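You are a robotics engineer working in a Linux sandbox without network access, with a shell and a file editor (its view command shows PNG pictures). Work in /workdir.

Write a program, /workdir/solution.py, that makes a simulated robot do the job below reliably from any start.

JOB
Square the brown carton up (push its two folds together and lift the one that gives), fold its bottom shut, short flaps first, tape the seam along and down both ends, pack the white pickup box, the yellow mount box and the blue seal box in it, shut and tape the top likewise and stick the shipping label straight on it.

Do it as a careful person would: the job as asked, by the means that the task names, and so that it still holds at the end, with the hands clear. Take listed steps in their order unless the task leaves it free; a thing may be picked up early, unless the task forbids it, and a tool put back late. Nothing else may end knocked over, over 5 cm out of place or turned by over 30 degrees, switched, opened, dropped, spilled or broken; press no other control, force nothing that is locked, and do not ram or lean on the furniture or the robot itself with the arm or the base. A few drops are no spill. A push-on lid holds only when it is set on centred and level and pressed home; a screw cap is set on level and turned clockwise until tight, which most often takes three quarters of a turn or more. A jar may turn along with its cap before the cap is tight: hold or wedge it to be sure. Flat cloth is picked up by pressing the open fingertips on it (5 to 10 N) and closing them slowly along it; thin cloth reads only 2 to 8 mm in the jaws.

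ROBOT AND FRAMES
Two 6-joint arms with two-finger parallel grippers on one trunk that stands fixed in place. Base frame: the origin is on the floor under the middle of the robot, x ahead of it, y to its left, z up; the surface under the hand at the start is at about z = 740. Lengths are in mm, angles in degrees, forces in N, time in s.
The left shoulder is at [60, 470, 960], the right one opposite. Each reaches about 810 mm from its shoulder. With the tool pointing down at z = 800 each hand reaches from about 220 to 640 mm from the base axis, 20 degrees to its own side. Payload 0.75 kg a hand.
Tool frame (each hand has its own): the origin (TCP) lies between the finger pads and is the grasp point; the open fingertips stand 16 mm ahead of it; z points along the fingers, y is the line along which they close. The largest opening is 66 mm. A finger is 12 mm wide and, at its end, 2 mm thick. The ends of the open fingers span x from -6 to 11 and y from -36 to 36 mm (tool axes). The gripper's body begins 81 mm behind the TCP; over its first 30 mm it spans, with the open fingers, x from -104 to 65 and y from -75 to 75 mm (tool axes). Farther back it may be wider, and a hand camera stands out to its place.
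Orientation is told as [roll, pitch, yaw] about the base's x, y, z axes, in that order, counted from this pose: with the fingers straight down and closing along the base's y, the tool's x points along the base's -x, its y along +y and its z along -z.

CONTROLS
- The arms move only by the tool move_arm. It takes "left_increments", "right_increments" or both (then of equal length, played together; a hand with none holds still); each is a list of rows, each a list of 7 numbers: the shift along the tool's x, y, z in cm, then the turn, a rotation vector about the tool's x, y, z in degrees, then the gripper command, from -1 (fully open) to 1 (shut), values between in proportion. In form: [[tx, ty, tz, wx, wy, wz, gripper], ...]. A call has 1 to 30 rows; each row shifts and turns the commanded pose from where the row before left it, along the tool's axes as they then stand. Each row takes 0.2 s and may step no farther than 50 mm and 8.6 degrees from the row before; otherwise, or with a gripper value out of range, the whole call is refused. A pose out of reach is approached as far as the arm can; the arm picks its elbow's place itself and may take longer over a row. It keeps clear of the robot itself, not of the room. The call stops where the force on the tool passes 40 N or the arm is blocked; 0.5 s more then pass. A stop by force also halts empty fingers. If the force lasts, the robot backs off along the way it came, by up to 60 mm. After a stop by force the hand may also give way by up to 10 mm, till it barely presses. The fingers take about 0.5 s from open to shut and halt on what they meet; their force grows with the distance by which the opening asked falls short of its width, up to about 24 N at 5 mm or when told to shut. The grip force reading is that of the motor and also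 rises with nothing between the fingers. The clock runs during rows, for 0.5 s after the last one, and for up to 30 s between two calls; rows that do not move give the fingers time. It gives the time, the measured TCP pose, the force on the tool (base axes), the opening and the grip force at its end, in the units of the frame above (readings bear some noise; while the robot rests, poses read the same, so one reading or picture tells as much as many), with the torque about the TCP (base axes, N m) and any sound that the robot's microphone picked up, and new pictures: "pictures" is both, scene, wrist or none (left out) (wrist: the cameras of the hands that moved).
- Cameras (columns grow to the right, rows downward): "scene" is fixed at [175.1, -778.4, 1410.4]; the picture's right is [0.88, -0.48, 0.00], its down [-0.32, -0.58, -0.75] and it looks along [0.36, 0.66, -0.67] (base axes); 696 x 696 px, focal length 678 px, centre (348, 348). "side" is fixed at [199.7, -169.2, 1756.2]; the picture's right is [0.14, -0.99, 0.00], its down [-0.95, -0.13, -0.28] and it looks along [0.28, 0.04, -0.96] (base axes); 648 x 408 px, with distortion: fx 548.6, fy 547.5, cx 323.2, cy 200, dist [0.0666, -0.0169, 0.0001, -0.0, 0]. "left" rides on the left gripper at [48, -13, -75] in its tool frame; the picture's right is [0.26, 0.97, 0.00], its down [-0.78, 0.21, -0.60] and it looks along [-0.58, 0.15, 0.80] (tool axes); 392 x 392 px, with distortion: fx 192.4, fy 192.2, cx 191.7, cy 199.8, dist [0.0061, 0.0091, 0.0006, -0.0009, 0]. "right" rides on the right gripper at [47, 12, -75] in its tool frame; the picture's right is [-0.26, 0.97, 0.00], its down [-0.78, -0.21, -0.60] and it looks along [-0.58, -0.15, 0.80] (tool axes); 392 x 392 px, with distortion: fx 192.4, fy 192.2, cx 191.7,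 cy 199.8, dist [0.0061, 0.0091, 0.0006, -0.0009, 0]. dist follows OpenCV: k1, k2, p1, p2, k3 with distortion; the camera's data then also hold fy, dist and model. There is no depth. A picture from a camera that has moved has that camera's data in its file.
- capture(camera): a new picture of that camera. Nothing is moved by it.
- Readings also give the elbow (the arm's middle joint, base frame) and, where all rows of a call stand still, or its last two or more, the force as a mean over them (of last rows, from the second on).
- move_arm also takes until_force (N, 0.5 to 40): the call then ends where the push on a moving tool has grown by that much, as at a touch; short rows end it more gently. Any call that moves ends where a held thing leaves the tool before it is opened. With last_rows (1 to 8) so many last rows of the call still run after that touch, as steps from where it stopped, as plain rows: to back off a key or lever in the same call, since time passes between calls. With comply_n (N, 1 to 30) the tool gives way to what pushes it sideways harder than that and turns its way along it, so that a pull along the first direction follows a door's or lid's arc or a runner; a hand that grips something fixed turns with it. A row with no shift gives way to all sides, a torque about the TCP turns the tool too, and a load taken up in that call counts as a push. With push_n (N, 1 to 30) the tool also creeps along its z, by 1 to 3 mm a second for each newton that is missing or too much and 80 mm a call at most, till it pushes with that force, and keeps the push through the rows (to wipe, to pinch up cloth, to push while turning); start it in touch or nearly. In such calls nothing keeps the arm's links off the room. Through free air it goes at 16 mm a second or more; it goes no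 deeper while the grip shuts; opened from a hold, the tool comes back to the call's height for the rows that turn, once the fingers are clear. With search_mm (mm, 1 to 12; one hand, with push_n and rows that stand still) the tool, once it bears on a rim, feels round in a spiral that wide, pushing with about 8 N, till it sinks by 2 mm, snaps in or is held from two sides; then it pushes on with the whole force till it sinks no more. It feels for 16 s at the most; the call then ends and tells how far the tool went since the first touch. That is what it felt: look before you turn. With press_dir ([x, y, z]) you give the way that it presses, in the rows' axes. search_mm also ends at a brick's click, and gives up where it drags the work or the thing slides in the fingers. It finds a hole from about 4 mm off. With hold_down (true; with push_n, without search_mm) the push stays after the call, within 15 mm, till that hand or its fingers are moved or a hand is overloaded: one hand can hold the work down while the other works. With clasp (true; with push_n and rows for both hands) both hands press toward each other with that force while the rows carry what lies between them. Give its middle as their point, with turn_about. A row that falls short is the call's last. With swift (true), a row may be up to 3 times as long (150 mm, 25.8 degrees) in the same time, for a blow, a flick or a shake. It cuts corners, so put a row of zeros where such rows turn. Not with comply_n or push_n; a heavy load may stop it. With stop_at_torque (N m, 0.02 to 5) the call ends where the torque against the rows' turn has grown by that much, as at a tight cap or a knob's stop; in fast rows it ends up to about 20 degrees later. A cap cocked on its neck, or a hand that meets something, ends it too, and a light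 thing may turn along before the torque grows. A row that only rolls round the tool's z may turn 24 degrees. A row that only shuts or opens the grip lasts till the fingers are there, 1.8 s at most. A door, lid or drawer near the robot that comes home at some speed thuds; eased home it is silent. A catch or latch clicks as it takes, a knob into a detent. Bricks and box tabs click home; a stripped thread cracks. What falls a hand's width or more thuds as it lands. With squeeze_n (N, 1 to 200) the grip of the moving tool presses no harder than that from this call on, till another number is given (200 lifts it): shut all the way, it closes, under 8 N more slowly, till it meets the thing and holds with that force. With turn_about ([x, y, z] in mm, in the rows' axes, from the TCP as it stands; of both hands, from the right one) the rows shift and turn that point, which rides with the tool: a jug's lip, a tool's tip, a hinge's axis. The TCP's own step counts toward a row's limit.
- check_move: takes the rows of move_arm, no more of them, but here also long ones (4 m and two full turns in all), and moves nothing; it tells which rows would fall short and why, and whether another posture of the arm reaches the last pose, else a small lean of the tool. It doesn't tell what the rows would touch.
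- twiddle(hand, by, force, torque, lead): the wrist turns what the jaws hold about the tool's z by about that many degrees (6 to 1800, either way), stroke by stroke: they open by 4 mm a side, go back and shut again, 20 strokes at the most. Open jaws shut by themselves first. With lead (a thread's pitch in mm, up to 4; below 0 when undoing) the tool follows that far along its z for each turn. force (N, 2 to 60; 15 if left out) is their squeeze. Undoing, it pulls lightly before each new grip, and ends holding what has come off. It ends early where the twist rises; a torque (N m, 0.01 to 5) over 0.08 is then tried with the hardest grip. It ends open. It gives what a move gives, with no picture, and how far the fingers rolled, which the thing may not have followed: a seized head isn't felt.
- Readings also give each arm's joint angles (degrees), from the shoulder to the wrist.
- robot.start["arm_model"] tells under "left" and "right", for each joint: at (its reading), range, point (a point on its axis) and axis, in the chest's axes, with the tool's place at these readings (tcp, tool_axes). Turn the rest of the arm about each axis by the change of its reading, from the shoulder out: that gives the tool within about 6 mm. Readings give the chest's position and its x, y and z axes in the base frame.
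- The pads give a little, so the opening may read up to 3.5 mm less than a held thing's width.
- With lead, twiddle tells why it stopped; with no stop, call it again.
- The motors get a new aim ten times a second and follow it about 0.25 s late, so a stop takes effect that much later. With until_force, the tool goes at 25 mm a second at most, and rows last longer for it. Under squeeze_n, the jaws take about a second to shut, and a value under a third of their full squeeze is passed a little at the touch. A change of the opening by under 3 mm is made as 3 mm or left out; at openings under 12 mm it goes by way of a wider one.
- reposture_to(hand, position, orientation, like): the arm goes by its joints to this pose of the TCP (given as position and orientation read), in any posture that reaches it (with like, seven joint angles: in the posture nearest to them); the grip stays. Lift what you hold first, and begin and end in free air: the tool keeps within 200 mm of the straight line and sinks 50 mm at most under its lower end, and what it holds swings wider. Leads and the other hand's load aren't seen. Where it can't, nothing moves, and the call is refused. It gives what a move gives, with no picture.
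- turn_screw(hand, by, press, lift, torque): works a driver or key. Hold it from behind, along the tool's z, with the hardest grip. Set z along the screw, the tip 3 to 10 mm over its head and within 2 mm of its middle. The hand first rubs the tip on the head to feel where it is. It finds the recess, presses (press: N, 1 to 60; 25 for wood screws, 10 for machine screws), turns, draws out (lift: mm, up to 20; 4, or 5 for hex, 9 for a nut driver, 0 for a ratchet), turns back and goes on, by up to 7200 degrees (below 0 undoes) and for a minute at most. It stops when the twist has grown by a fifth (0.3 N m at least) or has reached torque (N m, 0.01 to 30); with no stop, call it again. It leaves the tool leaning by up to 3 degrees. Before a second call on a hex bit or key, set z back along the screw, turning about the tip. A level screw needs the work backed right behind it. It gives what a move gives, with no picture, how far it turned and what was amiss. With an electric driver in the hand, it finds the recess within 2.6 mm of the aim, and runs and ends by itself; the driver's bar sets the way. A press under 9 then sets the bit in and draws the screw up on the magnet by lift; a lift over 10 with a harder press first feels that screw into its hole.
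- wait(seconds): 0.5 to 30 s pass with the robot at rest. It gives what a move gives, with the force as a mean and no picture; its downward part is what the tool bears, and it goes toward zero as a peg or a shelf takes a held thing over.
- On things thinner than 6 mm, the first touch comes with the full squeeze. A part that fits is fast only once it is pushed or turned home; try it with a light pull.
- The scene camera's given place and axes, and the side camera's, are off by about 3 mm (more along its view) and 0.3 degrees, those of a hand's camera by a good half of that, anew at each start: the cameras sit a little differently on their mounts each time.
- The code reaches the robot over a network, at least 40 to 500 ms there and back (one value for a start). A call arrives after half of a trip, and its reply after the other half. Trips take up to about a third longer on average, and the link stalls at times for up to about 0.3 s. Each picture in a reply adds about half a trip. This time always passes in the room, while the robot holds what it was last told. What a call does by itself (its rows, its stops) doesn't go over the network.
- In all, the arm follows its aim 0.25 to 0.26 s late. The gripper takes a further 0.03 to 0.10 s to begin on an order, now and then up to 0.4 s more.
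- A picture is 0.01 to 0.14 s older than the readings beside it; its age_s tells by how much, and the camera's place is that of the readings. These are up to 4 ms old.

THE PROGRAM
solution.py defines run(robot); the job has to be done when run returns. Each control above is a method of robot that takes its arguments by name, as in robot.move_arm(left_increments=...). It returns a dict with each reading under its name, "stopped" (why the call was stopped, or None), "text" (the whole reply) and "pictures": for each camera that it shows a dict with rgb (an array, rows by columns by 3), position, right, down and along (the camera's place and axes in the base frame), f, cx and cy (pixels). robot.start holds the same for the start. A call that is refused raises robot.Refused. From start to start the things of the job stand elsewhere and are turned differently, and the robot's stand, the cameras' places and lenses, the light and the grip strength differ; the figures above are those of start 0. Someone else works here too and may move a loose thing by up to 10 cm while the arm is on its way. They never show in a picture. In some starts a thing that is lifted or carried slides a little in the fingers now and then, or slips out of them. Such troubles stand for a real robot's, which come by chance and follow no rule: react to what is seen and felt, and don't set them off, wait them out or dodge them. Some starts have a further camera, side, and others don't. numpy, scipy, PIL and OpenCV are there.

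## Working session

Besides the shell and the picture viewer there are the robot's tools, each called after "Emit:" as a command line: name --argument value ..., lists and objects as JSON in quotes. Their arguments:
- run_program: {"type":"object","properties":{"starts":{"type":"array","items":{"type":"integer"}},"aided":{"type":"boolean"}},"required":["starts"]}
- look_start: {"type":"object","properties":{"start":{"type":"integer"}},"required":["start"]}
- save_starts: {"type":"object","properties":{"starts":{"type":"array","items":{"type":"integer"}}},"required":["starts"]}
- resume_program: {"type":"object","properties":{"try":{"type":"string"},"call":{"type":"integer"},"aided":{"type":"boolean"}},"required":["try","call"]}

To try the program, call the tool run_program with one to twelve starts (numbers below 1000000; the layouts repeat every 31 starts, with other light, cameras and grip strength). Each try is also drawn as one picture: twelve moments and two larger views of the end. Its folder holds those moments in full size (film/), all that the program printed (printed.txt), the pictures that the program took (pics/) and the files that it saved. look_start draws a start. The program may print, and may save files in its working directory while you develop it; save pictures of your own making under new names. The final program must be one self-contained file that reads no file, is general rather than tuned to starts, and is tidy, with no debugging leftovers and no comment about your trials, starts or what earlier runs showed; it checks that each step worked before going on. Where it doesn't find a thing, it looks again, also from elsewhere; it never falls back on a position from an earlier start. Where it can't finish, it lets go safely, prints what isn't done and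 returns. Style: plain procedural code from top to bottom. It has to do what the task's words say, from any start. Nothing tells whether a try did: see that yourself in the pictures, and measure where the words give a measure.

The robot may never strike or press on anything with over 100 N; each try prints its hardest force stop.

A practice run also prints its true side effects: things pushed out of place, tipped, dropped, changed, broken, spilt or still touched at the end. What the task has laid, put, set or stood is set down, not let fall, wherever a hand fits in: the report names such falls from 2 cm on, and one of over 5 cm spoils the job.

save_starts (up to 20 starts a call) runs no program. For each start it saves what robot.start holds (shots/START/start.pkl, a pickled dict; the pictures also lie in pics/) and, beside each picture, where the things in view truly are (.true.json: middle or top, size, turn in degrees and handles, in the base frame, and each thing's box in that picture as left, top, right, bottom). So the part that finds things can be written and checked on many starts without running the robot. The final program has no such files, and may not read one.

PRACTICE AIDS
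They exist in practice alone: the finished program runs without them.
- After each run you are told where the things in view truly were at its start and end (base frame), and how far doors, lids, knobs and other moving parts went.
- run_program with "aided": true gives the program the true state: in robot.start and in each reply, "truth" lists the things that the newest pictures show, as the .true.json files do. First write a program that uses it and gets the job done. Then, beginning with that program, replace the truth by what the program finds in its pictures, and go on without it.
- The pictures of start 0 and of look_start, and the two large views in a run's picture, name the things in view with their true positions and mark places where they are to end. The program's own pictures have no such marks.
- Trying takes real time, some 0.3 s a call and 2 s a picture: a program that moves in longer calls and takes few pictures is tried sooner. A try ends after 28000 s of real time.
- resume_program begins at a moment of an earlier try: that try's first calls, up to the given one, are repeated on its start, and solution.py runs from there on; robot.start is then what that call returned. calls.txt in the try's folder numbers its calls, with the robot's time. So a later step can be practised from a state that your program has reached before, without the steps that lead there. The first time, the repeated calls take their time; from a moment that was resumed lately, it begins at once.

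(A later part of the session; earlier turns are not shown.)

```bash
cd /workdir; cat dev/p/8_pack.py
```

```text
# ---------------------------------------------------------------- turning the carton over and packing it

# Each box's place in the seam's frame.
SLOTS = {"white box": (-44, 29), "yellow box": (-50, -29), "blue box": (55, 0)}


def tip_over():
    """Rolls the carton between both hands onto its side, with its open flaps towards the robot."""
    carton = things[CARTON]
    turn_to(ACROSS)
    start = carton.frame @ pose(orientation=rx(90) @ rz(180))
    lifted = pose((world.spot[0] + 10, start[1, 3], TABLE + 185), rz(90))
    end = pose((world.spot[0] + 45, start[1, 3], TABLE + SHORT / 2 + CARD), rz(90) @ rx(90))

    def hands(frame, out=0, push=0):
        """Open fingertips on both end walls."""
        frame = frame @ pose((0, 35, -8), rx(18))
        stage = {side: frame @ aimed(-way * (END + out) * X, way * X, way * Y) for side, way in SIGN.items()}
        return {side: pushing(side, stage[side], way * push * frame[:3, 0]) for side, way in SIGN.items()}

    lying = {"upright": False, "skew": 180 - carton.skew, "flaps": {(wall, FAR_END): 90.0 for wall in HINGE}}
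    foresee({**lying, "place": np.array([*end[:2, 3], ACROSS])})
    jaws(SIDES, 46)
    bring(raised(hands(start, 35), 90))
    go(hands(start, 30), hands(start, 10), step=15)
    move(hands(start), hands(start, push=11), step=4.5)
    move(hands(lifted, push=11), step=10)
    move(*(hands(lifted @ pose(orientation=rx(angle)), push=11) for angle in range(6, 91, 6)), step=15, turn=8)
    move(hands(shifted(end, 25 * Z), push=11), step=15)
    move(hands(end, push=11), step=6)
    move(hands(end), hands(end, 25), step=6)
    move(raised(hands(end, 40), 110))
    vars(carton).update(lying)
    set_carton((*end[:2, 3], ACROSS))
    measure_carton()
    if carton.upright:
        raise Trouble("the carton did not go over")


def spread_long_flaps():
    """Bends the long flaps outwards, to make room for the hand."""
    seam = seam_frame()

    def inside(angle, off=0, push=0):
        stage = {}
        for side in SIDES:
            way = SIGN[side]
            point, inward = on_long_flap(way, 0, -angle, 58, -7.5 - off)
            tool = seam @ aimed(point, (way * sin(37), way * 0.1, -cos(37)), -way * Y)
            stage[side] = pushing(side, tool, -push * seam[:3, :3] @ inward)
        return stage

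    foresee_flaps({FRONT: -16.0, BACK: -16.0})
    jaws(SIDES, 0)
    bring(raised(inside(0, 18), 60))
    go(inside(0, 18), step=15)
    move(inside(0), *(inside(angle, push=min(7, angle / 2)) for angle in range(8, 41, 8)), step=7)
    move(inside(20), inside(0, 12), step=10)
    move(raised(inside(0, 12), 70))
    bend({FRONT: -16.0, BACK: -16.0})
    measure_carton()


def pack(name):
    """Stands a box in its slot; the hand leans towards the carton's middle."""
    thing, (x, y) = things[name], SLOTS[name]
    side = side_of(thing.frame[:2, 3])
    rest(OTHER[side])
    pick(name, side)
    arm, seam = arms[side], seam_frame()
    orientation = axes((np.sign(x) * sin(8) * (name != "white box"), np.sign(y) * sin(15), -1), -np.sign(x) * Y)
    box = pose(orientation=orientation) @ arm.hold
    low, high = corners(placed(box, thing.solids))[0].min(0), corners(placed(box, thing.solids))[0].max(0)
    floor = -2 * HINGE["front"] + CARD
    tool = seam @ pose((x - (low[0] + high[0]) / 2, y - (low[1] + high[1]) / 2, floor - low[2]), orientation)
    travel(side, over(side, tool, 200))
    go({side: over(side, tool, 95)}, step=20)
    go({side: shifted(tool, 35 * Z)}, step=10)
    move({side: shifted(tool, 5 * Z)}, step=8)
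    note("packed", apply(inverse(tool), tool_now(side)[:3, 3]))
    if not near({side: tool}, 45):
        raise Trouble(f"the {name} does not go into the carton")
    let_go(side, arm.opening + 10)
    move({side: shifted(tool, 30 * Z)}, step=8)
    move({side: over(side, tool, 95)}, {side: over(side, tool, 200)}, step=20)


def pack_boxes():
    for name in SLOTS:
        if name not in world.packed:
            if not (np.abs(apply(inverse(seam_frame()), things[name].frame[:3, 3])[:2]) < (LONG / 2, SHORT / 2)).all():
                turn_to(ACROSS)
                if max(things[CARTON].flaps.get(flap, 0) for flap in (FRONT, BACK)) > -4 and not world.packed:
                    spread_long_flaps()
                pack(name)
            things[name].frame = None
            world.packed.append(name)
    measure_carton()


# ---------------------------------------------------------------- the label

def carton_top():
    return seam_frame() @ pose(CARD * Z)


def label_pinch(frame, x, z, tilt, aside):
    """The right hand's pads at x and z of a label's frame, pointing along it, but tilted down and turned aside."""
    return {RIGHT: frame @ aimed(np.array([x, 0, z]), (cos(tilt), 0, -sin(tilt)), Z, PAD) @ turned(ry(aside), PAD)}


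def dab(x, z, press=0):
    return {LEFT: pushing(LEFT, carton_top() @ leaning(np.array([x, 0, z]), 20, 225, -45), -press * Z)}


def peel_label():
    """Takes the label by the end that stands out of its feeder, and pulls it off."""
    turn_to(ACROSS)
    rest(LEFT)
    inspect(FEEDER, RIGHT)
    feeder = things[FEEDER].frame @ pose(75 * Z)

    def merit(tilt, aside):
        stages = [label_pinch(feeder, -72, z, tilt, aside) for z in (12, 90)]
        stages += [label_pinch(carton_top(), -49, z, 35, aside) for z in (25, 90)]
        return min(room_for(stages), 14) - tilt / 10 - abs(aside) / 10

    def holding(x, z):
        return label_pinch(feeder, x, z, tilt, world.aside)

    jaws([RIGHT], 33)
    tilt, world.aside = max(product(range(30, 52, 4), range(-60, 61, 15)), key=lambda way: merit(*way))
    note("label way", tilt, world.aside, merit(tilt, world.aside))
    travel(RIGHT, holding(-78, 30)[RIGHT])
    go(holding(-72, 12), step=10)
    go(holding(-49, 0), step=8)
    jaws([RIGHT], 0)
    move(holding(-55, 12), holding(-72, 35), holding(-72, 90), step=6)
    note("peeled")
    left_behind = locate(FEEDER, [snapshot(RIGHT)], (feeder[:2, 3] - 150, feeder[:2, 3] + 150))
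    if left_behind is not None and apart(left_behind, things[FEEDER].frame, 12, 8) < 1:
        raise Trouble("the label stays on its feeder")
    arms[RIGHT].load = wire([cuboid((-35, -60, 16), (42, 0, 110), turned(ry(-world.aside), PAD))], 20)
    world.label = "in the hand"


def lay_label():
    """Lowers the label's free end on the carton, where the left hand holds it while the right one lets go."""
    def holding(x, z):
        return label_pinch(carton_top(), x, z, 35, world.aside)

    travel(RIGHT, holding(-60, 125)[RIGHT])
    arms[RIGHT].load = None
    go(holding(-19, 90), step=15)
    for x, z in ((-19, 70), (-30, 52), (-42, 30), (-49, 8)):
        go(holding(x, z), step=6)
    jaws([LEFT], 43)
    travel(LEFT, dab(40, 50)[LEFT])
    go(dab(40, 12))
    move(dab(40, 0, 6), step=5)
    world.label = "laid"
    jaws([RIGHT], 8)
    move(holding(-62, 10), holding(-85, 18), step=5)
    move(holding(-170, 100), step=20)
    note("laid")
    move(dab(40, 25))


def label_on_top():
    """The label's x, y and yaw on the carton's top, or None."""
    top = carton_top()
    view = look_at(LEFT, top[:3, 3], 5, bearing(top[:3, 3] - SHOULDER[LEFT]), 150)
    evidence, points = from_above([view], white, top[2, 3], (top[:2, 3] - 130, top[:2, 3] + 130), 2)
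    place, merit = best_place(evidence, points, LOOKS[FEEDER][2], 80, range(-90, 90))
    place = place_of(inverse(top) @ on_table(*place))
    note("label", place, merit)
    return place if merit > 0.4 else None


def stick_label():
    if world.label == "on its feeder":
        peel_label()
    if world.label == "in the hand":
        lay_label()
    else:
        jaws([LEFT], 43)
        travel(LEFT, dab(0, 50)[LEFT])
    for x in (0, -25, -48):
        go(dab(x, 15))
        move(dab(x, 0, 6), step=5)
        move(dab(x, 20))
    move(dab(60, 100))
    rest(RIGHT)
    jaws([LEFT], OPEN)
    place = label_on_top()
    if place is None:
        world.label = "on its feeder"
        raise Trouble("the label is not on the carton")
    if abs(wrap(place[2], 180)) > 8:
        world.flaws.append("the label is not straight")
```

```bash
cd /workdir; cat dev/p/0_geometry.py dev/p/1_0motion.py
```

```text
"""Erects a flat carton, tapes its bottom, packs three boxes, tapes its top and labels it.

Lengths are in mm, angles in degrees and forces in N. Poses are 4x4 matrices in the base frame.
Everything is found with the two hand cameras, after the arms have been calibrated on the flat carton.
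"""
import re
from contextlib import suppress
from itertools import product
from types import SimpleNamespace

import cv2
import numpy as np
from scipy.ndimage import gaussian_filter, map_coordinates
from scipy.spatial import cKDTree
from scipy.spatial.transform import Rotation


class Trouble(Exception):
    """A step did not work."""


class Dropped(Trouble):
    """A thing slipped out of the fingers."""


class OutOfSight(Trouble):
    """No camera can be brought to see a place."""


# ---------------------------------------------------------------- geometry

X, Y, Z = np.eye(3)


def sin(angle):
    return np.sin(np.radians(angle))


def cos(angle):
    return np.cos(np.radians(angle))


def wrap(angle, period=360):
    return (angle + period / 2) % period - period / 2


def bearing(vector):
    return np.degrees(np.arctan2(vector[1], vector[0]))


def norm(vector):
    return float(np.linalg.norm(vector))


def unit(vector):
    return np.asarray(vector, float) / norm(vector)


def rx(angle):
    c, s = cos(angle), sin(angle)
    return np.array([[1, 0, 0], [0, c, -s], [0, s, c]])


def ry(angle):
    c, s = cos(angle), sin(angle)
    return np.array([[c, 0, s], [0, 1, 0], [-s, 0, c]])


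def rz(angle):
    c, s = cos(angle), sin(angle)
    return np.array([[c, -s, 0], [s, c, 0], [0, 0, 1]])


def rotation(vector):
    return cv2.Rodrigues(np.radians(np.asarray(vector, float)))[0]


def rotation_vector(matrix):
    return Rotation.from_matrix(matrix).as_rotvec(degrees=True)


def axes(z, y):
    """The orientation with this z axis whose y axis is nearest to y."""
    z = unit(z)
    y = unit(y - z * np.dot(y, z))
    return np.column_stack([np.cross(y, z), y, z])


def pose(position=(0, 0, 0), orientation=np.eye(3)):
    matrix = np.eye(4)
    matrix[:3, :3], matrix[:3, 3] = orientation, position
    return matrix


def turned(orientation, about=(0, 0, 0)):
    return pose(about - orientation @ about, orientation)


def inverse(frame):
    return pose(-frame[:3, :3].T @ frame[:3, 3], frame[:3, :3].T)


def shifted(frame, shift):
    return pose(frame[:3, 3] + shift, frame[:3, :3])


def apply(frame, points):
    return np.asarray(points, float) @ frame[:3, :3].T + frame[:3, 3]


def blend(a, b, share):
    turn = rotation_vector(a[:3, :3].T @ b[:3, :3])
    return pose(a[:3, 3] + (b[:3, 3] - a[:3, 3]) * share, a[:3, :3] @ rotation(turn * share))


def shares(count):
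    return np.arange(1, count + 1) / count


# A solid is a cuboid, given as the pose of its middle and its half sizes.
CORNERS = np.array(list(product((-1, 1), repeat=3)), float)
EDGES = np.array([(a, b) for a in range(8) for b in range(a) if np.abs(CORNERS[a] - CORNERS[b]).sum() == 2])


def cuboid(low, high, frame=np.eye(4)):
    return frame @ pose(np.add(low, high) / 2), np.abs(np.subtract(high, low)) / 2


def placed(frame, solids):
    return [(frame @ middle, half) for middle, half in solids]


def corners(solids):
    return np.array([apply(middle, CORNERS * half) for middle, half in solids])


def wire(solids, spacing):
    """Points along the edges of the solids."""
    return np.vstack([np.linspace(box[a], box[b], int(norm(box[a] - box[b]) / spacing) + 2)
                      for box in corners(solids) for a, b in EDGES])


def gap(points, solids):
    """The least distance of the points from the solids; below zero where one is inside."""
    least = 999.0
    for middle, half in solids:
        out = np.abs((points - middle[:3, 3]) @ middle[:3, :3]) - half
        least = min(least, (np.linalg.norm(np.maximum(out, 0), axis=1) + np.minimum(out.max(1), 0)).min())
    return least


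# ---------------------------------------------------------------- the arms' build

LEFT, RIGHT = SIDES = ("left", "right")
OTHER = {LEFT: RIGHT, RIGHT: LEFT}
SIGN = {LEFT: -1, RIGHT: 1}
SHOULDER = {LEFT: np.array([60.0, 470, 960]), RIGHT: np.array([60.0, -470, 960])}
UPPER_ARM, FOREARM, HAND = np.array([60.0, 0, 300]), 300.0, 199.7
REACH = norm(UPPER_ARM) + FOREARM
LIMITS = np.array([[-175, 175], [-104, 70], [2, 178], [-175, 175], [-105, 126], [-175, 175]], float)
STIFFNESS = np.array([70, 230, 350, 55, 200, 10.0])  # N m per radian
HAND_WEIGHT = np.array([0, 8.5, 7.5, 4, 4, 0])  # the weight at the hand that each joint's motor does not allow for
FRICTION = np.array([0.05, 0.45, 0.25, 0.1, 0.1, 0.1])  # the angle by which each joint trails its aim
TOOL_AXES = np.array([[0, 0, 1.0], [0, 1, 0], [-1, 0, 0]])
DOWN = np.diag([-1.0, 1, -1])
OPEN = 66.0
mounting = {side: np.eye(4) for side in SIDES}  # how far each arm stands off its nominal place

# Points of the hand, in the tool's frame.
TIP, PAD, TIP_EDGE = np.array([3.5, 0, 16]), np.array([3.5, 0, 10]), np.array([9.5, 0, 16])
HAND_BODY = np.vstack([
    wire([cuboid((-43, -75, -102), (27, 75, -81)), cuboid((36, -24, -95), (62, 24, -68)),
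          cuboid((-123, -33, -137), (-60, 33, -93))], 10),
    wire([cuboid((-45, -32, -170), (28, 32, -102)), cuboid((-28, -28, -225), (28, 28, -170))], 28)])
FINGER = np.vstack([np.vstack([np.linspace(tip, (x, y, -50), 10), np.linspace((x, y, -58), (x, y, -74), 3)])
                    for tip, x, y in (((-2.5, 0, 16), -33, 0), ((9.5, 0, 16), 26, 0),
                                      ((-2.5, 2, 16), -33, 27), ((9.5, 2, 16), 26, 27))])


def hand_points(opening):
    finger = FINGER + Y * opening / 2
    return np.vstack([HAND_BODY, finger, finger * (1, -1, 1)])


def chain(side, joints):
    """The tool's pose, and a point on each joint's axis with that axis."""
    s = SIGN[side]
    waist = rz(s * joints[0])
    upper = waist @ ry(joints[1])
    fore = upper @ ry(joints[2] - 90)
    rolled = fore @ rx(s * joints[3])
    bent = rolled @ ry(joints[4])
    elbow = SHOULDER[side] + upper @ UPPER_ARM
    wrist = elbow + FOREARM * fore[:, 0]
    tool = pose(wrist + HAND * bent[:, 0], bent @ rx(s * joints[5]) @ TOOL_AXES)
    points = np.array([SHOULDER[side], SHOULDER[side], elbow, wrist, wrist, wrist])
    spindles = np.array([s * Z, waist[:, 1], waist[:, 1], s * fore[:, 0], rolled[:, 1], s * bent[:, 0]])
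    return mounting[side] @ tool, apply(mounting[side], points), spindles


def tool_pose(side, joints):
    return chain(side, joints)[0]


def joints_for(side, tool, near=None):
    """The joint angles for a tool pose, or None where it is too far away."""
    s, tool = SIGN[side], inverse(mounting[side]) @ tool
    wrist = apply(tool, -HAND * Z) - SHOULDER[side]
    out, span, upper = norm(wrist[:2]), norm(wrist), norm(UPPER_ARM)
    if span > REACH - 0.5:
        return None
    inner = np.degrees(np.arccos(min(1, (upper ** 2 + span ** 2 - FOREARM ** 2) / (2 * upper * span))))
    rise = bearing((out, wrist[2])) + inner
    shoulder = bearing(UPPER_ARM[::2]) - rise
    pitch = -bearing((out - upper * cos(rise), wrist[2] - upper * sin(rise)))
    m = (rz(bearing(wrist)) @ ry(pitch)).T @ tool[:3, :3] @ TOOL_AXES.T
    tilt = np.degrees(np.arccos(np.clip(m[0, 0], -1, 1)))
    roll, spin = bearing((-m[2, 0], m[1, 0])), bearing((m[0, 2], m[0, 1]))
    both = [np.array([s * bearing(wrist), shoulder, pitch + 90 - shoulder,
                      s * wrap(roll + flip), way * tilt, s * wrap(spin + flip)]) for flip, way in ((0, 1), (180, -1))]
    if near is None:
        return both[0] if abs(both[0][3]) < 125 else both[1]
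    return min((near + wrap(joints - near) for joints in both), key=lambda joints: np.abs(joints - near).sum())


def margin(joints):
    """How far the joints are from their limits."""
    return -99.0 if joints is None else np.minimum(joints - LIMITS[:, 0], LIMITS[:, 1] - joints).min()


def aimed(point, z, y, at=TIP):
    """The tool pose with these z and y axes that puts the hand's point `at` on `point`."""
    orientation = axes(z, y)
    return pose(point - orientation @ at, orientation)


def leaning(point, tilt, towards, roll=0, at=TIP):
    """The tool pose that points `tilt` off straight down, at the bearing `towards`, with `at` on `point`."""
    orientation = rz(towards) @ ry(-tilt) @ DOWN @ rz(roll)
    return pose(point - orientation @ at, orientation)


def eased(side, tool, spare=12, most=64):
    """The pose, leant towards the shoulder about the fingertips as far as the reach needs."""
    tip = apply(tool, TIP)
    hinge = np.cross(unit((tip - SHOULDER[side]) * (1, 1, 0)), Z)
    for angle in range(most):
        leant = turned(rotation(hinge * angle), tip) @ tool
        if norm(apply(inverse(mounting[side]) @ leant, -HAND * Z) - SHOULDER[side]) < REACH - spare:
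            return leant
    return tool


# ---------------------------------------------------------------- moving the arms

TABLE = 740.0
FIXTURES = {"stand": cuboid((-420, -700, 735), (178, 700, 835)),
            "table": cuboid((-500, -1500, 640), (1500, 1500, TABLE))}
REST = np.array([5.0, -15, 85, 0, 100, 5])

# What is known of the arms and of the things on the table; run() fills these in.
world = SimpleNamespace(robot=None)
arms = {}
things = {}


def say(text):
    print(text, flush=True)


def take_readings(reply):
    for side, arm in arms.items():
        if side + "_position" in reply:
            turn = Rotation.from_euler("xyz", reply[side + "_orientation"], degrees=True).as_matrix()
            coarse = np.delete(reply[side + "_joint angles"], 2)
            fine = joints_for(side, mounting[side] @ pose(reply[side + "_position"], turn @ DOWN), coarse)
            arm.read = fine if fine is not None and np.abs(fine - coarse).max() < 1.5 else coarse
            arm.opening = reply[side + "_opening"]
    return reply


def ask(control, **arguments):
    try:
        return take_readings(getattr(world.robot, control)(**arguments))
    except world.robot.Refused as why:
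        raise Trouble(str(why)) from None


def check_grips():
    """Fingers that have shut on nothing have lost what they held; it lies about where the hand is."""
    for side, arm in arms.items():
        if arm.opening < arm.least:
            name = arm.held
            if name:
                things[name].frame = on_table(*place_of(tool_now(side) @ arm.hold))
            arm.held, arm.load, arm.least = None, None, -1
            raise Dropped(f"the {name or 'flap'} slipped out of the {side} hand")


def joints_now(side):
    return arms[side].read + arms[side].offset


def joints_aimed(side):
    return arms[side].sent + arms[side].offset


def tool_now(side):
    return tool_pose(side, joints_now(side))


def tool_aimed(side):
    return tool_pose(side, joints_aimed(side))


def posture_for(side, tool, later=()):
    """The posture for a pose, with the wrist turned so that the later poses keep the joints off their limits."""
    def room(joints):
        least = margin(joints)
        for pose_ahead in later:
            joints = joints_for(side, eased(side, pose_ahead, 2), joints)
            least = min(least, margin(joints))
        return min(least, 25)

    joints = joints_for(side, tool)
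    if joints is not None:
        joints = max(joints, wrap(joints * (1, 1, 1, 1, -1, 1) + (0, 0, 0, 180, 0, 180)), key=room)
    if margin(joints) < 0:
        raise Trouble(f"the {side} hand cannot reach {np.round(tool[:3, 3])}")
    return joints


def order_for(side, joints):
    """The pose to tell the robot for these readings of the joints."""
    return inverse(mounting[side]) @ tool_pose(side, joints)


def orders_for(side, poses):
    """What to tell the robot so that the hand goes through the poses, despite its sag and the joints' friction."""
    arm, orders = arms[side], []
    joints, way = arm.sent, arm.way
    for goal in poses:
        before, joints = joints, joints_for(side, eased(side, goal, 2, 15), joints + arm.offset)
        if joints is None or margin(joints - arm.offset) < -1.5:
            raise Trouble(f"the {side} hand cannot reach {np.round(goal[:3, 3])}")
        tool, points, spindles = chain(side, joints)
        torques = HAND_WEIGHT * (np.cross(spindles, apply(tool, -100 * Z) - points) @ Z)
        if arm.held == GUN:
            torques += GUN_WEIGHT * (np.cross(spindles, apply(tool @ arm.hold, GUN_MIDDLE) - points) @ Z)
        joints = np.clip(joints - arm.offset, *(LIMITS + (0.2, -0.2)).T)
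        way = np.clip(way + (joints - before) / 0.2, -1, 1)
        orders.append(order_for(side, joints + np.degrees(torques / 1000 / STIFFNESS) + way * FRICTION))
    return orders, joints, way


def apart(a, b, step, turn):
    return max(norm(b[:3, 3] - a[:3, 3]) / step, norm(rotation_vector(a[:3, :3].T @ b[:3, :3])) / turn)


def divided(stages, step, turn):
    """The stages from the second on, with as many between them as keeps the steps and turns this small."""
    return [{side: blend(a[side], b[side], share) for side in a} for a, b in zip(stages, stages[1:])
            for share in shares(int(max(apart(a[side], b[side], step, turn) for side in a)) + 1)]


def rows_for(side, orders):
    steps = [inverse(a[side]) @ b[side] for a, b in zip(orders, orders[1:])]
    return [[*(step[:3, 3] / 10).tolist(), *rotation_vector(step[:3, :3]).tolist(), 1 - 2 * arms[side].jaws / OPEN]
            for step in steps]


def move(*stages, step=30, turn=7, pause=0, **options):
    """Moves through the stages, each a pose for one hand or both, and gives what was heard on the way."""
    sides, heard, done, shortfalls = list(stages[0]), "", 0, 0
    path = divided([{side: tool_aimed(side) for side in sides}, *stages], step, turn) + [stages[-1]] * pause
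    plans = {side: orders_for(side, [stage[side] for stage in path]) for side in sides}
    orders = [{side: arms[side].told for side in sides}]
    orders += divided(orders + [{side: plans[side][0][k] for side in sides} for k in range(len(path))], 49, 8.4)
    while done < len(orders) - 1:
        part = orders[done:done + 31]
        reply = ask("move_arm", **{side + "_increments": rows_for(side, part) for side in sides}, **options)
        heard += str(reply.get("heard") or "")
        short = [int(re.search(r"\d+", text)[0]) for key, text in reply.items() if "out of reach" in key]
        shortfalls += bool(short)
        if reply["stopped"] or shortfalls > 4:
            stand_still(sides)
            check_grips()
            # Card that only lay between open fingers also counts as a held thing when it leaves them.
            if "held thing" not in (reply["stopped"] or ""):
                raise Trouble(reply["stopped"] or "a hand cannot follow its way")
            rest_of_path = path[min(nearest(path, tool_now) + 1, len(path) - 1):]
            return heard + move(*rest_of_path, step=step + 1, turn=turn + 0.1, **options)
        if short:
            done += min(short) + nearest(part[min(short):], lambda side: order_for(side, arms[side].read))
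            done = min(done + 1, len(orders) - 1)
            note("short", short, done, len(orders))
            for side in sides:
                restate(side, [order[side] for order in orders[:done + 1]])
        else:
            done += len(part) - 1
    for side in sides:
        arm = arms[side]
        arm.told, arm.way = orders[-1][side], plans[side][2]
        arm.sent = joints_for(side, tool_pose(side, plans[side][1]), arm.read)
    check_grips()
    return heard


def nearest(stages, pose_of):
    return int(np.argmin([sum(apart(pose_of(side), stage[side], 10, 3) for side in stage) for stage in stages]))


def stand_still(sides):
    """After a stop, the robot aims at where the hands are."""
    for side in sides:
        arm = arms[side]
        arm.sent, arm.told, arm.way = arm.read.copy(), order_for(side, arm.read), np.zeros(6)


def restate(side, orders=None):
    """Tells the robot the hand's aim outright: the last of the orders, in the posture that they lead to.

    Steps that are added up let the aim wander, and can lose their way where the wrist is straight.
    """
    arm = arms[side]
    joints = arm.sent
    for order in orders or [arm.told]:
        joints = joints_for(side, eased(side, mounting[side] @ order, 1), joints)
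    turn = Rotation.from_matrix(order[:3, :3] @ DOWN).as_euler("xyz", degrees=True)
    try:
        ask("reposture_to", hand=side, position=order[:3, 3].tolist(), orientation=turn.tolist(),
            like=np.insert(joints, 2, 0).tolist())
    except Trouble:
        ask("wait", seconds=0.5)


def settle(goals, within=1.5, tries=2):
    """Takes out the sag and the friction by which the soft arms fall short of their aim."""
    for _ in range(tries):
        better = {}
        for side, goal in goals.items():
            joints = joints_for(side, goal, joints_now(side))
            if norm(goal[:3, 3] - tool_now(side)[:3, 3]) > within and joints is not None:
                better[side] = tool_pose(side, joints_aimed(side) + joints - joints_now(side))
        if better:
            move(better)


def near(goals, within):
    return all(norm(apply(goal, TIP) - apply(tool_now(side), TIP)) < within for side, goal in goals.items())


def go(*stages, **options):
    move(*stages, **options)
    settle(stages[-1])


def pushing(side, tool, force, at=TIP):
    """The aim that makes the soft arm push with this force at the hand's point `at` when it stands at `tool`."""
    tool = eased(side, tool, 6, 15)
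    joints = joints_for(side, tool, joints_aimed(side))
    if joints is None:
        raise Trouble(f"the {side} hand cannot reach {np.round(tool[:3, 3])}")
    _, points, spindles = chain(side, joints)
    torques = np.cross(spindles, apply(tool, at) - points) @ force / 1000
    return tool_pose(side, joints + np.degrees(torques / STIFFNESS))


def jaws(sides, opening, squeeze=200):
    for side in sides:
        arms[side].jaws, arms[side].least = float(np.clip(opening, 0, OPEN)), -1
    move({side: tool_aimed(side) for side in sides}, pause=2, squeeze_n=squeeze)


def grip(sides, width, squeeze=200):
    """Shuts the fingers, and tells whether they hold something about that wide."""
    jaws(sides, 0, squeeze)
    held = all(0.72 * width < arms[side].opening + 1.5 < width + 6 for side in sides)
    for side in sides if held else ():
        arms[side].least = max(arms[side].opening - 8, 0.8)
    return held


def raised(goals, height):
    return {side: shifted(goal, height * Z) for side, goal in goals.items()}


def withdraw(sides, shift):
    move({side: eased(side, shifted(tool_aimed(side), shift), 2) for side in sides})


def obstacles(but=()):
    known = [solid for name, thing in things.items() if name not in but and thing.frame is not None
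             for solid in placed(thing.frame, thing.solids)]
    return known + world.doubtful + [solid for name, solid in FIXTURES.items() if name not in but]


def arm_points(side, joints):
    """Points of the hand with its load, and points along the middle of the arm's links."""
    tool, points, _ = chain(side, joints)
    hand = hand_points(max(arms[side].opening, arms[side].jaws))
    if arms[side].load is not None:
        hand = np.vstack([hand, arms[side].load])
    return apply(tool, hand), np.vstack([np.linspace(points[2], points[3], 12), np.linspace(points[1], points[2], 8)])


def clearance(side, postures, solids, other=None):
    """The least room that the arm has in these postures, from the solids and from the other arm."""
    hand, links = (np.vstack(part) for part in zip(*(arm_points(side, joints) for joints in postures)))
    far_hand, far_links = map(cKDTree, arm_points(OTHER[side], joints_now(OTHER[side]) if other is None else other))
    room = [gap(hand, solids), gap(links, solids) - 30]
    for tree, points, thickness in ((far_hand, hand, 0), (far_hand, links, 30),
                                    (far_links, hand, 30), (far_links, links, 60)):
        room.append(tree.query(points, distance_upper_bound=thickness + 60)[0].min() - thickness)
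    return min(room)


def between(a, b):
    return [a + (b - a) * share for share in shares(int(np.abs(b - a).max() / 4.5) + 1)]


def room_for(stages, but=()):
    """The least room that the arms have in the stages, from their joints' limits and from everything known."""
    solids, least = obstacles(but), 999
    for stage in stages:
        postures = {side: joints_for(side, tool) for side, tool in stage.items()}
        least = min(least, *(4 * (margin(joints) - 3) for joints in postures.values()))
        if least < 0:
            break
        least = min(least, *(clearance(side, [joints], solids, postures.get(OTHER[side], REST))
                             for side, joints in postures.items()))
    return least


def travel(side, goal, but=(), want=25):
    """Takes a hand to a pose, or to a posture, by a way that keeps clear of everything known."""
    start, end = joints_aimed(side), goal if goal.ndim == 1 else posture_for(side, goal)
    solids = obstacles(but)
    if clearance(side, [end], solids) < 2:
        raise Trouble(f"the {side} hand has no room where it is to go")
    want = min(want, clearance(side, [start, end], solids) - 2)

    def retreats(joints):
        tool = tool_pose(side, joints)
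        back = unit((SHOULDER[side] - tool[:3, 3]) * (1, 1, 0))
        shifts = (60 * Z, 140 * Z, 90 * (back + Z), 200 * back + 130 * Z, 100 * back + 240 * Z, -70 * tool[:3, 2])
        vias = [joints_for(side, eased(side, shifted(tool, shift)), joints) for shift in shifts]
        return [[]] + [[via] for via in vias if margin(via) > 6]

    routes = [[start, *a, *middle, *b, end] for a in retreats(start) for b in retreats(end) for middle in ([], [REST])]
    known, best, most = {}, None, -999
    for route in sorted(routes, key=lambda r: np.abs(np.diff(r, axis=0)).max(1).sum()):
        room = 999
        for a, b in zip(route, route[1:]):
            if room > most:
                key = a.tobytes() + b.tobytes()
                if key not in known:
                    known[key] = clearance(side, between(a, b), solids)
                room = min(room, known[key])
        if room > most:
            best, most = route, room
        if most >= want:
            break
    if most < min(want, 4):
        raise Trouble(f"the {side} hand finds no free way")
    postures = [joints for a, b in zip(best, best[1:]) for joints in between(a, b)]
    move(*({side: tool_pose(side, joints)} for joints in postures), step=46, turn=8.2)
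    restate(side)


def rest(*sides):
    for side in sides:
        if np.abs(joints_aimed(side) - REST).max() > 8:
            travel(side, REST)


def bring(stage, *later):
    """Takes both hands to their poses, with the wrists turned as suits the later stages, and the freer hand first."""
    postures = {side: posture_for(side, tool, [ahead[side] for ahead in later]) for side, tool in stage.items()}
    for side in sorted(stage, key=lambda side: -clearance(side, [postures[side]], [])):
        if clearance(side, [postures[side]], []) < 25:
            rest(OTHER[side])
        travel(side, postures[side])


def wake(robot):
    vars(world).update(robot=robot, packed=[], doubtful=[], flaws=[], home_of_gun=None, label="on its feeder")
    things.clear()
    for side in SIDES:
        mounting[side] = np.eye(4)
        arms[side] = SimpleNamespace(offset=np.zeros(6), held=None, load=None, jaws=OPEN, least=-1)
    take_readings(robot.start)
    stand_still(SIDES)
    for side, arm in arms.items():
        arm.lens = arm.mount = inverse(tool_now(side)) @ camera_in(robot.start["pictures"][side])
```

```bash
cd /workdir; cat dev/p/1a_shapes.py dev/p/2_vision.py
```

```text
# ---------------------------------------------------------------- the things' shapes

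# The carton's own frame: x along the front wall, y towards the far end, z towards the back wall.
LONG, SHORT, FLAP, CARD = 220.0, 150.0, 75.0, 3.5
HINGE = {"front": 50.5, "right": 47.0, "back": 50.5, "left": 47.0}  # of a wall's flaps, from the wall's middle
OPEN_END, FAR_END = -1, 1  # the end that is being worked on, and the other one
FLAT = 2.0


def carton_shape(skew=90.0, flaps=None):
    """Walls and flaps, from the angle between the walls and the angle of each bent flap, keyed by wall and end."""
    across = SHORT * np.array([cos(skew), 0, sin(skew)])
    corner = -(across + LONG * X) / 2
    walls = {"front": (pose(corner), LONG), "right": (pose(corner + LONG * X, ry(-skew)), SHORT),
             "back": (pose(-corner, ry(180)), LONG), "left": (pose(corner + across, ry(180 - skew)), SHORT)}
    solids = []
    for name, (frame, length) in walls.items():
        solids.append(cuboid((0, -HINGE[name], -CARD), (length, HINGE[name], 0), frame))
        for end in (OPEN_END, FAR_END):
            hinge = pose(end * HINGE[name] * Y, rx(end * (flaps or {}).get((name, end), 0)))
            solids.append(cuboid((3, 0, -CARD), (length - 3, end * FLAP, 0), frame @ hinge))
    return solids


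def disc(centre, radius, low, high, slices=8):
    half = radius * np.array([cos(90 / slices), sin(90 / slices)])
    return [cuboid((*-half, low), (*half, high), pose((*centre, 0), rz(180 * k / slices))) for k in range(slices)]


def standing(size):
    return [cuboid((-size[0] / 2, -size[1] / 2, 0), (size[0] / 2, size[1] / 2, size[2]))]


def on_table(x, y, yaw):
    return pose((x, y, TABLE), rz(yaw))


def place_of(frame):
    return np.array([*frame[:2, 3], bearing(frame[:2, 0])])


def carton_frame(place, upright, solids):
    """The frame of a carton that lies on its front wall, or stands on its far end, at this x, y and yaw."""
    attitude = pose(orientation=rx(-90 * upright))
    return on_table(*place) @ shifted(attitude, -corners(placed(attitude, solids))[..., 2].min() * Z)


def set_carton(place=None):
    carton = things[CARTON]
    carton.solids = carton_shape(carton.skew, carton.flaps)
    carton.frame = carton_frame(place_of(carton.frame) if place is None else place, carton.upright, carton.solids)


def carton_state(**changes):
    carton = things[CARTON]
    now = {"place": place_of(carton.frame), "upright": carton.upright, "skew": carton.skew, "flaps": dict(carton.flaps)}
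    return SimpleNamespace(**{**now, **changes})


def solids_of(state):
    solids = carton_shape(state.skew, state.flaps)
    return placed(carton_frame(state.place, state.upright, solids), solids)


def foresee(*changes):
    """Notes the states in which the next action may leave the carton, besides the one that it is in."""
    things[CARTON].others = [carton_state(**change) for change in ({}, *changes)]


def foresee_flaps(*bends):
    foresee(*({"flaps": {**things[CARTON].flaps, **flaps}} for flaps in bends))


def is_shut(end):
    return things[CARTON].flaps.get(("front", end), 0) > 75


# All other things have their frame on the table, under their middle.
CARTON, GUN, FEEDER, LEAFLET = "brown carton", "tape gun", "label feeder", "leaflet"
BOXES = {"white box": (110, 40, 34), "yellow box": (85, 46, 40), "blue box": (56, 56, 30)}
FLAT_SHAPE = placed(pose((CARD + SHORT * sin(FLAT) / 2) * Z), carton_shape(FLAT))

LABEL = cuboid((-57, -38, 74.5), (57, 38, 75))
GUN_RED = disc((37, 7.5), 37.8, 52.5, 53.5) + [cuboid((-151, -31.5, 15), (-21.5, -9, 42))]
GUN_WEIGHT, GUN_MIDDLE = 4.2, np.array([25, -5, 29])
ROLLER, ROLLER_RADIUS = np.array([141.5, -50.5, 29]), 12.0
SHAPES = {
    GUN: [*disc((37, 7.5), 55, 0, 58, 4), cuboid((-153, -31, 14), (-22, -9, 44)), cuboid((-45, -40, 0), (125, 0, 4)),
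          cuboid((90, -45, 0), (135, -20, 56)), *disc(ROLLER[:2], ROLLER_RADIUS, 0, 56, 2)],
    FEEDER: [cuboid((-33, -60, 0), (85, 60, 75)), cuboid((-57, -38, 0), (57, 38, 75))],
    LEAFLET: [cuboid((0, -212, 0), (110, 212, 325), pose(orientation=ry(35))), cuboid((0, -212, 0), (195, 212, 20))],
    **{name: standing(size) for name, size in BOXES.items()}}


# ---------------------------------------------------------------- seeing

FINGER_SECTIONS = (17, (-7, 11), 4), (-20, (-21, 20), 20), (-50, (-34, 31), 28), (-62, (-30, 30), 28)
FINGER_SHADE = np.array([(x, y, z) for z, xs, thickness in FINGER_SECTIONS for x in xs for y in (-1, thickness)], float)


def camera_in(picture):
    return pose(picture["position"], np.column_stack([picture[axis] for axis in ("right", "down", "along")]))


def camera_of(view):
    return tool_pose(view.side, view.read + arms[view.side].offset) @ arms[view.side].mount


def project(view, camera, points):
    """Column and row of the points in the view's picture, and their depth."""
    local = (points - camera[:3, 3]) @ camera[:3, :3]
    return local[..., :2] / np.maximum(local[..., 2:], 1) * view.focal + view.centre, local[..., 2]


def paint(view, camera, bodies, scale=1):
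    """Where the view shows the convex bodies, each given by its corners."""
    image = np.zeros(np.multiply(view.rgb.shape[:2], scale), np.uint8)
    for body in bodies:
        pixels, depth = project(view, camera, body)
        if (depth > 6).sum() > 2:
            pixels = np.clip((pixels[depth > 6] + 0.5) * scale - 0.5, -3000, 3000)
            cv2.fillConvexPoly(image, cv2.convexHull(np.round(pixels * 8).astype(np.int32)), 1, shift=3)
    return image


def sample(image, pixels, order=1, outside=0):
    return map_coordinates(image, np.moveaxis(pixels, -1, 0)[::-1], order=order, cval=outside)


def snapshot(side):
    picture = ask("capture", camera=side)["pictures"][side]
    arm, other = arms[side], OTHER[side]
    read = joints_for(side, mounting[side] @ camera_in(picture) @ inverse(arm.lens), arm.read)
    view = SimpleNamespace(side=side, read=arm.read.copy() if read is None else read,
                           focal=np.array([picture["f"], picture.get("fy", picture["f"])]),
                           centre=np.array([picture["cx"], picture["cy"]]) - 0.5)
    matrix = np.vstack([np.column_stack([np.diag(view.focal), view.centre]), Z])
    distortion = np.asarray(picture.get("dist", np.zeros(5)), float)
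    view.rgb = cv2.undistort(np.ascontiguousarray(picture["rgb"]), matrix, distortion)
    view.opening, view.other = arm.opening, (arms[other].read.copy(), arms[other].opening)
    return develop(view)


def develop(view):
    """Marks what the robot hides in the view, and gives its colours as logarithms of their ratio to the table's."""
    other = OTHER[view.side]
    tool, points, _ = chain(other, view.other[0] + arms[other].offset)
    limbs = [point + 28 * CORNERS for link in (1, 2) for point in np.linspace(points[link], points[link + 1], 8)]
    stand = corners([cuboid((60, y, 790), (170, y + 100, 825)) for y in range(-600, 600, 100)])
    hidden = paint(view, camera_of(view), [apply(tool, hand_points(view.other[1])), *limbs, *stand])
    finger = FINGER_SHADE + Y * view.opening / 2
    hidden |= paint(view, arms[view.side].lens, [finger, finger * (1, -1, 1)])
    view.hidden = cv2.dilate(hidden | (view.rgb.max(2) == 0).astype(np.uint8), np.ones((9, 9), np.uint8))
    view.hidden[:3] = view.hidden[-3:] = view.hidden[:, :3] = view.hidden[:, -3:] = 1
    view.colour = gaussian_filter(view.rgb.astype(np.float32), (0.6, 0.6, 0))
    bluish = (brown(view) < -0.6) & (view.hidden == 0)
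    table = np.median(view.colour[bluish], axis=0) if bluish.sum() > 1500 else np.array([105, 135, 175])
    view.red, view.green, view.blue = np.moveaxis(np.log((view.colour + 20) / (table + 20)).astype(np.float32), 2, 0)
    return view


def brown(view):
    red, green, blue = np.moveaxis(view.colour, 2, 0)
    return (red - blue) / (red + green + blue + 150) / 0.12


def unprinted(score):
    return cv2.morphologyEx(score, cv2.MORPH_CLOSE, cv2.getStructuringElement(cv2.MORPH_ELLIPSE, (5, 5)))


def white(view):
    return unprinted(np.minimum(view.red / 0.55, (view.blue + 0.15) / 0.3))


def yellow(view):
    red, green, blue = np.moveaxis(view.colour, 2, 0)
    bleached = np.minimum((green - blue - 10) / 20, (green - red + 20) / 10)
    return unprinted(np.maximum((2.2 * view.green - 1.2 * view.red - view.blue) / 0.25, np.minimum(bleached, 1.2)))


def blue(view):
    return unprinted((1.7 * view.blue - 0.7 * view.red) / 0.25)


def red(view):
    return (view.red + view.blue - 2 * view.green - 0.15) / 0.4


def tabletop(view):
    return np.minimum((0.22 - np.abs(view.red - view.blue)) / 0.08, (view.green + 0.6) / 0.1)


def gaze(target, tilt, towards, roll, distance, high=15):
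    """The tool pose that has the target this high over the fingers, in the part of the picture that they leave free."""
    return leaning(target, tilt, towards, roll, at=np.array([high, 0, distance]))


def view_from(side, goal):
    travel(side, goal)
    return snapshot(side)


def outline(view, camera, boxes, spacing=5):
    """Points on the outline that the boxes have in the view, as weights on their corners, and the outward normals."""
    first, second = ((np.arange(len(boxes))[:, None] * 8 + end).ravel() for end in EDGES.T)
    ends = boxes.reshape(-1, 3)
    counts = (np.linalg.norm(ends[first] - ends[second], axis=1) / spacing).astype(int)
    share = np.concatenate([(np.arange(count) + 0.5) / max(count, 1) for count in counts])[:, None]
    first, second = np.repeat(first, counts), np.repeat(second, counts)
    points = ends[first] * (1 - share) + ends[second] * share
    pixels, depth = project(view, camera, points)
    along = project(view, camera, points + (ends[second] - ends[first]) * 0.01)[0] - pixels
    normals = along[:, ::-1] * (1, -1) / (np.linalg.norm(along, axis=1, keepdims=True) + 1e-9)
    filled = paint(view, camera, boxes, 2)
    ahead, behind = (sum(sample(filled, (pixels + way * step * normals) * 2 + 0.5, 0, 1) for step in (0.9, 4)) > 0
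                     for way in (1, -1))
    keep = (ahead != behind) & (depth > 20) & (sample(view.hidden, pixels, 0, 1) == 0)
    return (first[keep], second[keep], share[keep]), (normals * np.where(ahead, -1, 1)[:, None])[keep]


def spots_on(boxes, weights):
    first, second, share = weights
    ends = boxes.reshape(-1, 3)
    return ends[first] * (1 - share) + ends[second] * share


def edges_near(view, score, pixels, normals, reach):
    """The place along each normal where the score falls most steeply, and whether there is such an edge."""
    steps = np.arange(-reach - 1.5, reach + 1.51, 0.5)
    lines = pixels[:, None] + steps[:, None] * normals[:, None]
    fall = gaussian_filter(-2 * np.gradient(sample(score, lines), axis=1), (0, 1))
    fall *= sample(view.hidden, lines, 0, 1) == 0
    before, at, after = fall[:, 1:-3], fall[:, 2:-2], fall[:, 3:-1]
    peak = np.pad((at >= before) & (at > after) & (after != 0) & (before != 0), ((0, 0), (2, 2)))
    best = np.clip((fall * peak * (1 - 0.3 * np.abs(steps) / reach)).argmax(1), 1, len(steps) - 2)
    before, at, after = (fall[np.arange(len(best)), best + k] for k in (-1, 0, 1))
    offset = steps[best] + 0.25 * (before - after) / np.minimum(before - 2 * at + after, -1e-6)
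    return pixels + offset[:, None] * normals, peak[np.arange(len(best)), best] & (at > 0.15)


def fit(views, tint, scene, guess, spread, reaches=(14, 8, 4, 2.5)):
    """Fits the outline of a model to the edges of a tint in the views.

    scene(values) gives the cameras and the corners of the model's solids. The result is the fitted values,
    the share of the outline that lies on an edge, and the number of outline points that were in sight.
    """
    scores = [tint(view) for view in views]
    values = guess = np.array(guess, float)

    def misses(trial):
        cameras, boxes = scene(trial)
        return np.concatenate([((project(view, camera, spots_on(boxes, weights))[0] - edge) * normals).sum(1)[found]
                               for view, camera, (weights, normals, edge, found) in zip(views, cameras, matches)])

    for reach in reaches:
        cameras, boxes = scene(values)
        matches = []
        for view, camera, score in zip(views, cameras, scores):
            weights, normals = outline(view, camera, boxes)
            pixels = project(view, camera, spots_on(boxes, weights))[0]
            matches.append((weights, normals, *edges_near(view, score, pixels, normals, reach)))
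        miss = misses(values)
        # The last unknown is the width by which blur and dark cut edges make every outline look smaller.
        slopes = np.column_stack([(misses(values + nudge) - miss) * 1000 for nudge in np.diag(spread) / 1000]
                                 + [np.full(len(miss), 0.3)])
        prior, step = np.append((values - guess) / spread, 0), np.zeros(len(values) + 1)
        for width in np.geomspace(reach, max(0.7, reach / 6), 6):
            weighted = slopes.T / (1 + ((miss + slopes @ step) / width) ** 2) / (1 + width ** 2)
            step = -np.linalg.solve(weighted @ slopes + np.eye(len(step)), weighted @ miss + prior)
        values = values + step[:-1] * spread
    in_sight = sum(len(normals) for _, normals, _, _ in matches)
    return values, (np.abs(miss + slopes @ step) < 1.3).sum() / max(in_sight, 1), in_sight


def fit_shape(views, tint, shape, guess, spread, **options):
    """As fit, for a shape(values) that gives solids in the base frame."""
    cameras = [camera_of(view) for view in views]
    return fit(views, tint, lambda values: (cameras, corners(shape(values))), guess, spread, **options)


def from_above(views, tint, height, area, cell):
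    """How much of the tint the views show in each cell of a level plane; area is its least and greatest x and y."""
    xs, ys = (np.arange(low, high, cell) for low, high in np.transpose(area))
    points = np.dstack([*np.meshgrid(xs, ys, indexing="ij"), np.full((len(xs), len(ys)), height)])
    total, weight = np.zeros((2, len(xs), len(ys)))
    for view in views:
        camera = camera_of(view)
        pixels, depth = project(view, camera, points)
        steep = ((camera[2, 3] - height) / np.linalg.norm(points - camera[:3, 3], axis=2)) ** 3
        seen = steep * (depth > 20) * (sample(view.hidden, pixels, 0, 1) == 0)
        total += seen * sample(np.clip(tint(view), 0, 1), pixels)
        weight += seen
    return total / (weight + 0.05), points


def best_place(evidence, points, stencil, radius, yaws):
    """The x, y and yaw at which a stencil agrees best with a map of evidence, and how well."""
    cell = points[1, 0, 0] - points[0, 0, 0]
    ticks = np.arange(-int(radius / cell), int(radius / cell) + 1) * cell
    grid = np.dstack(np.meshgrid(ticks, ticks, indexing="ij"))
    found = []
    for yaw in yaws:
        inside, around = stencil(*np.moveaxis(grid @ rz(yaw)[:2, :2], 2, 0))
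        kernel = (inside / inside.sum() - around / around.sum()).astype(np.float32)
        agreement = cv2.filter2D(evidence.astype(np.float32), -1, kernel, borderType=cv2.BORDER_CONSTANT)
        cell_of_best = np.unravel_index(agreement.argmax(), agreement.shape)
        found.append((agreement[cell_of_best], (*points[cell_of_best][:2], yaw)))
    merit, place = max(found)
    return np.array(place), merit


def oblong(length, width, rim):
    def stencil(x, y):
        out = np.maximum(np.abs(x) - length / 2, np.abs(y) - width / 2)
        return out < 0, (out >= 0) & (out < rim)
    return stencil
```

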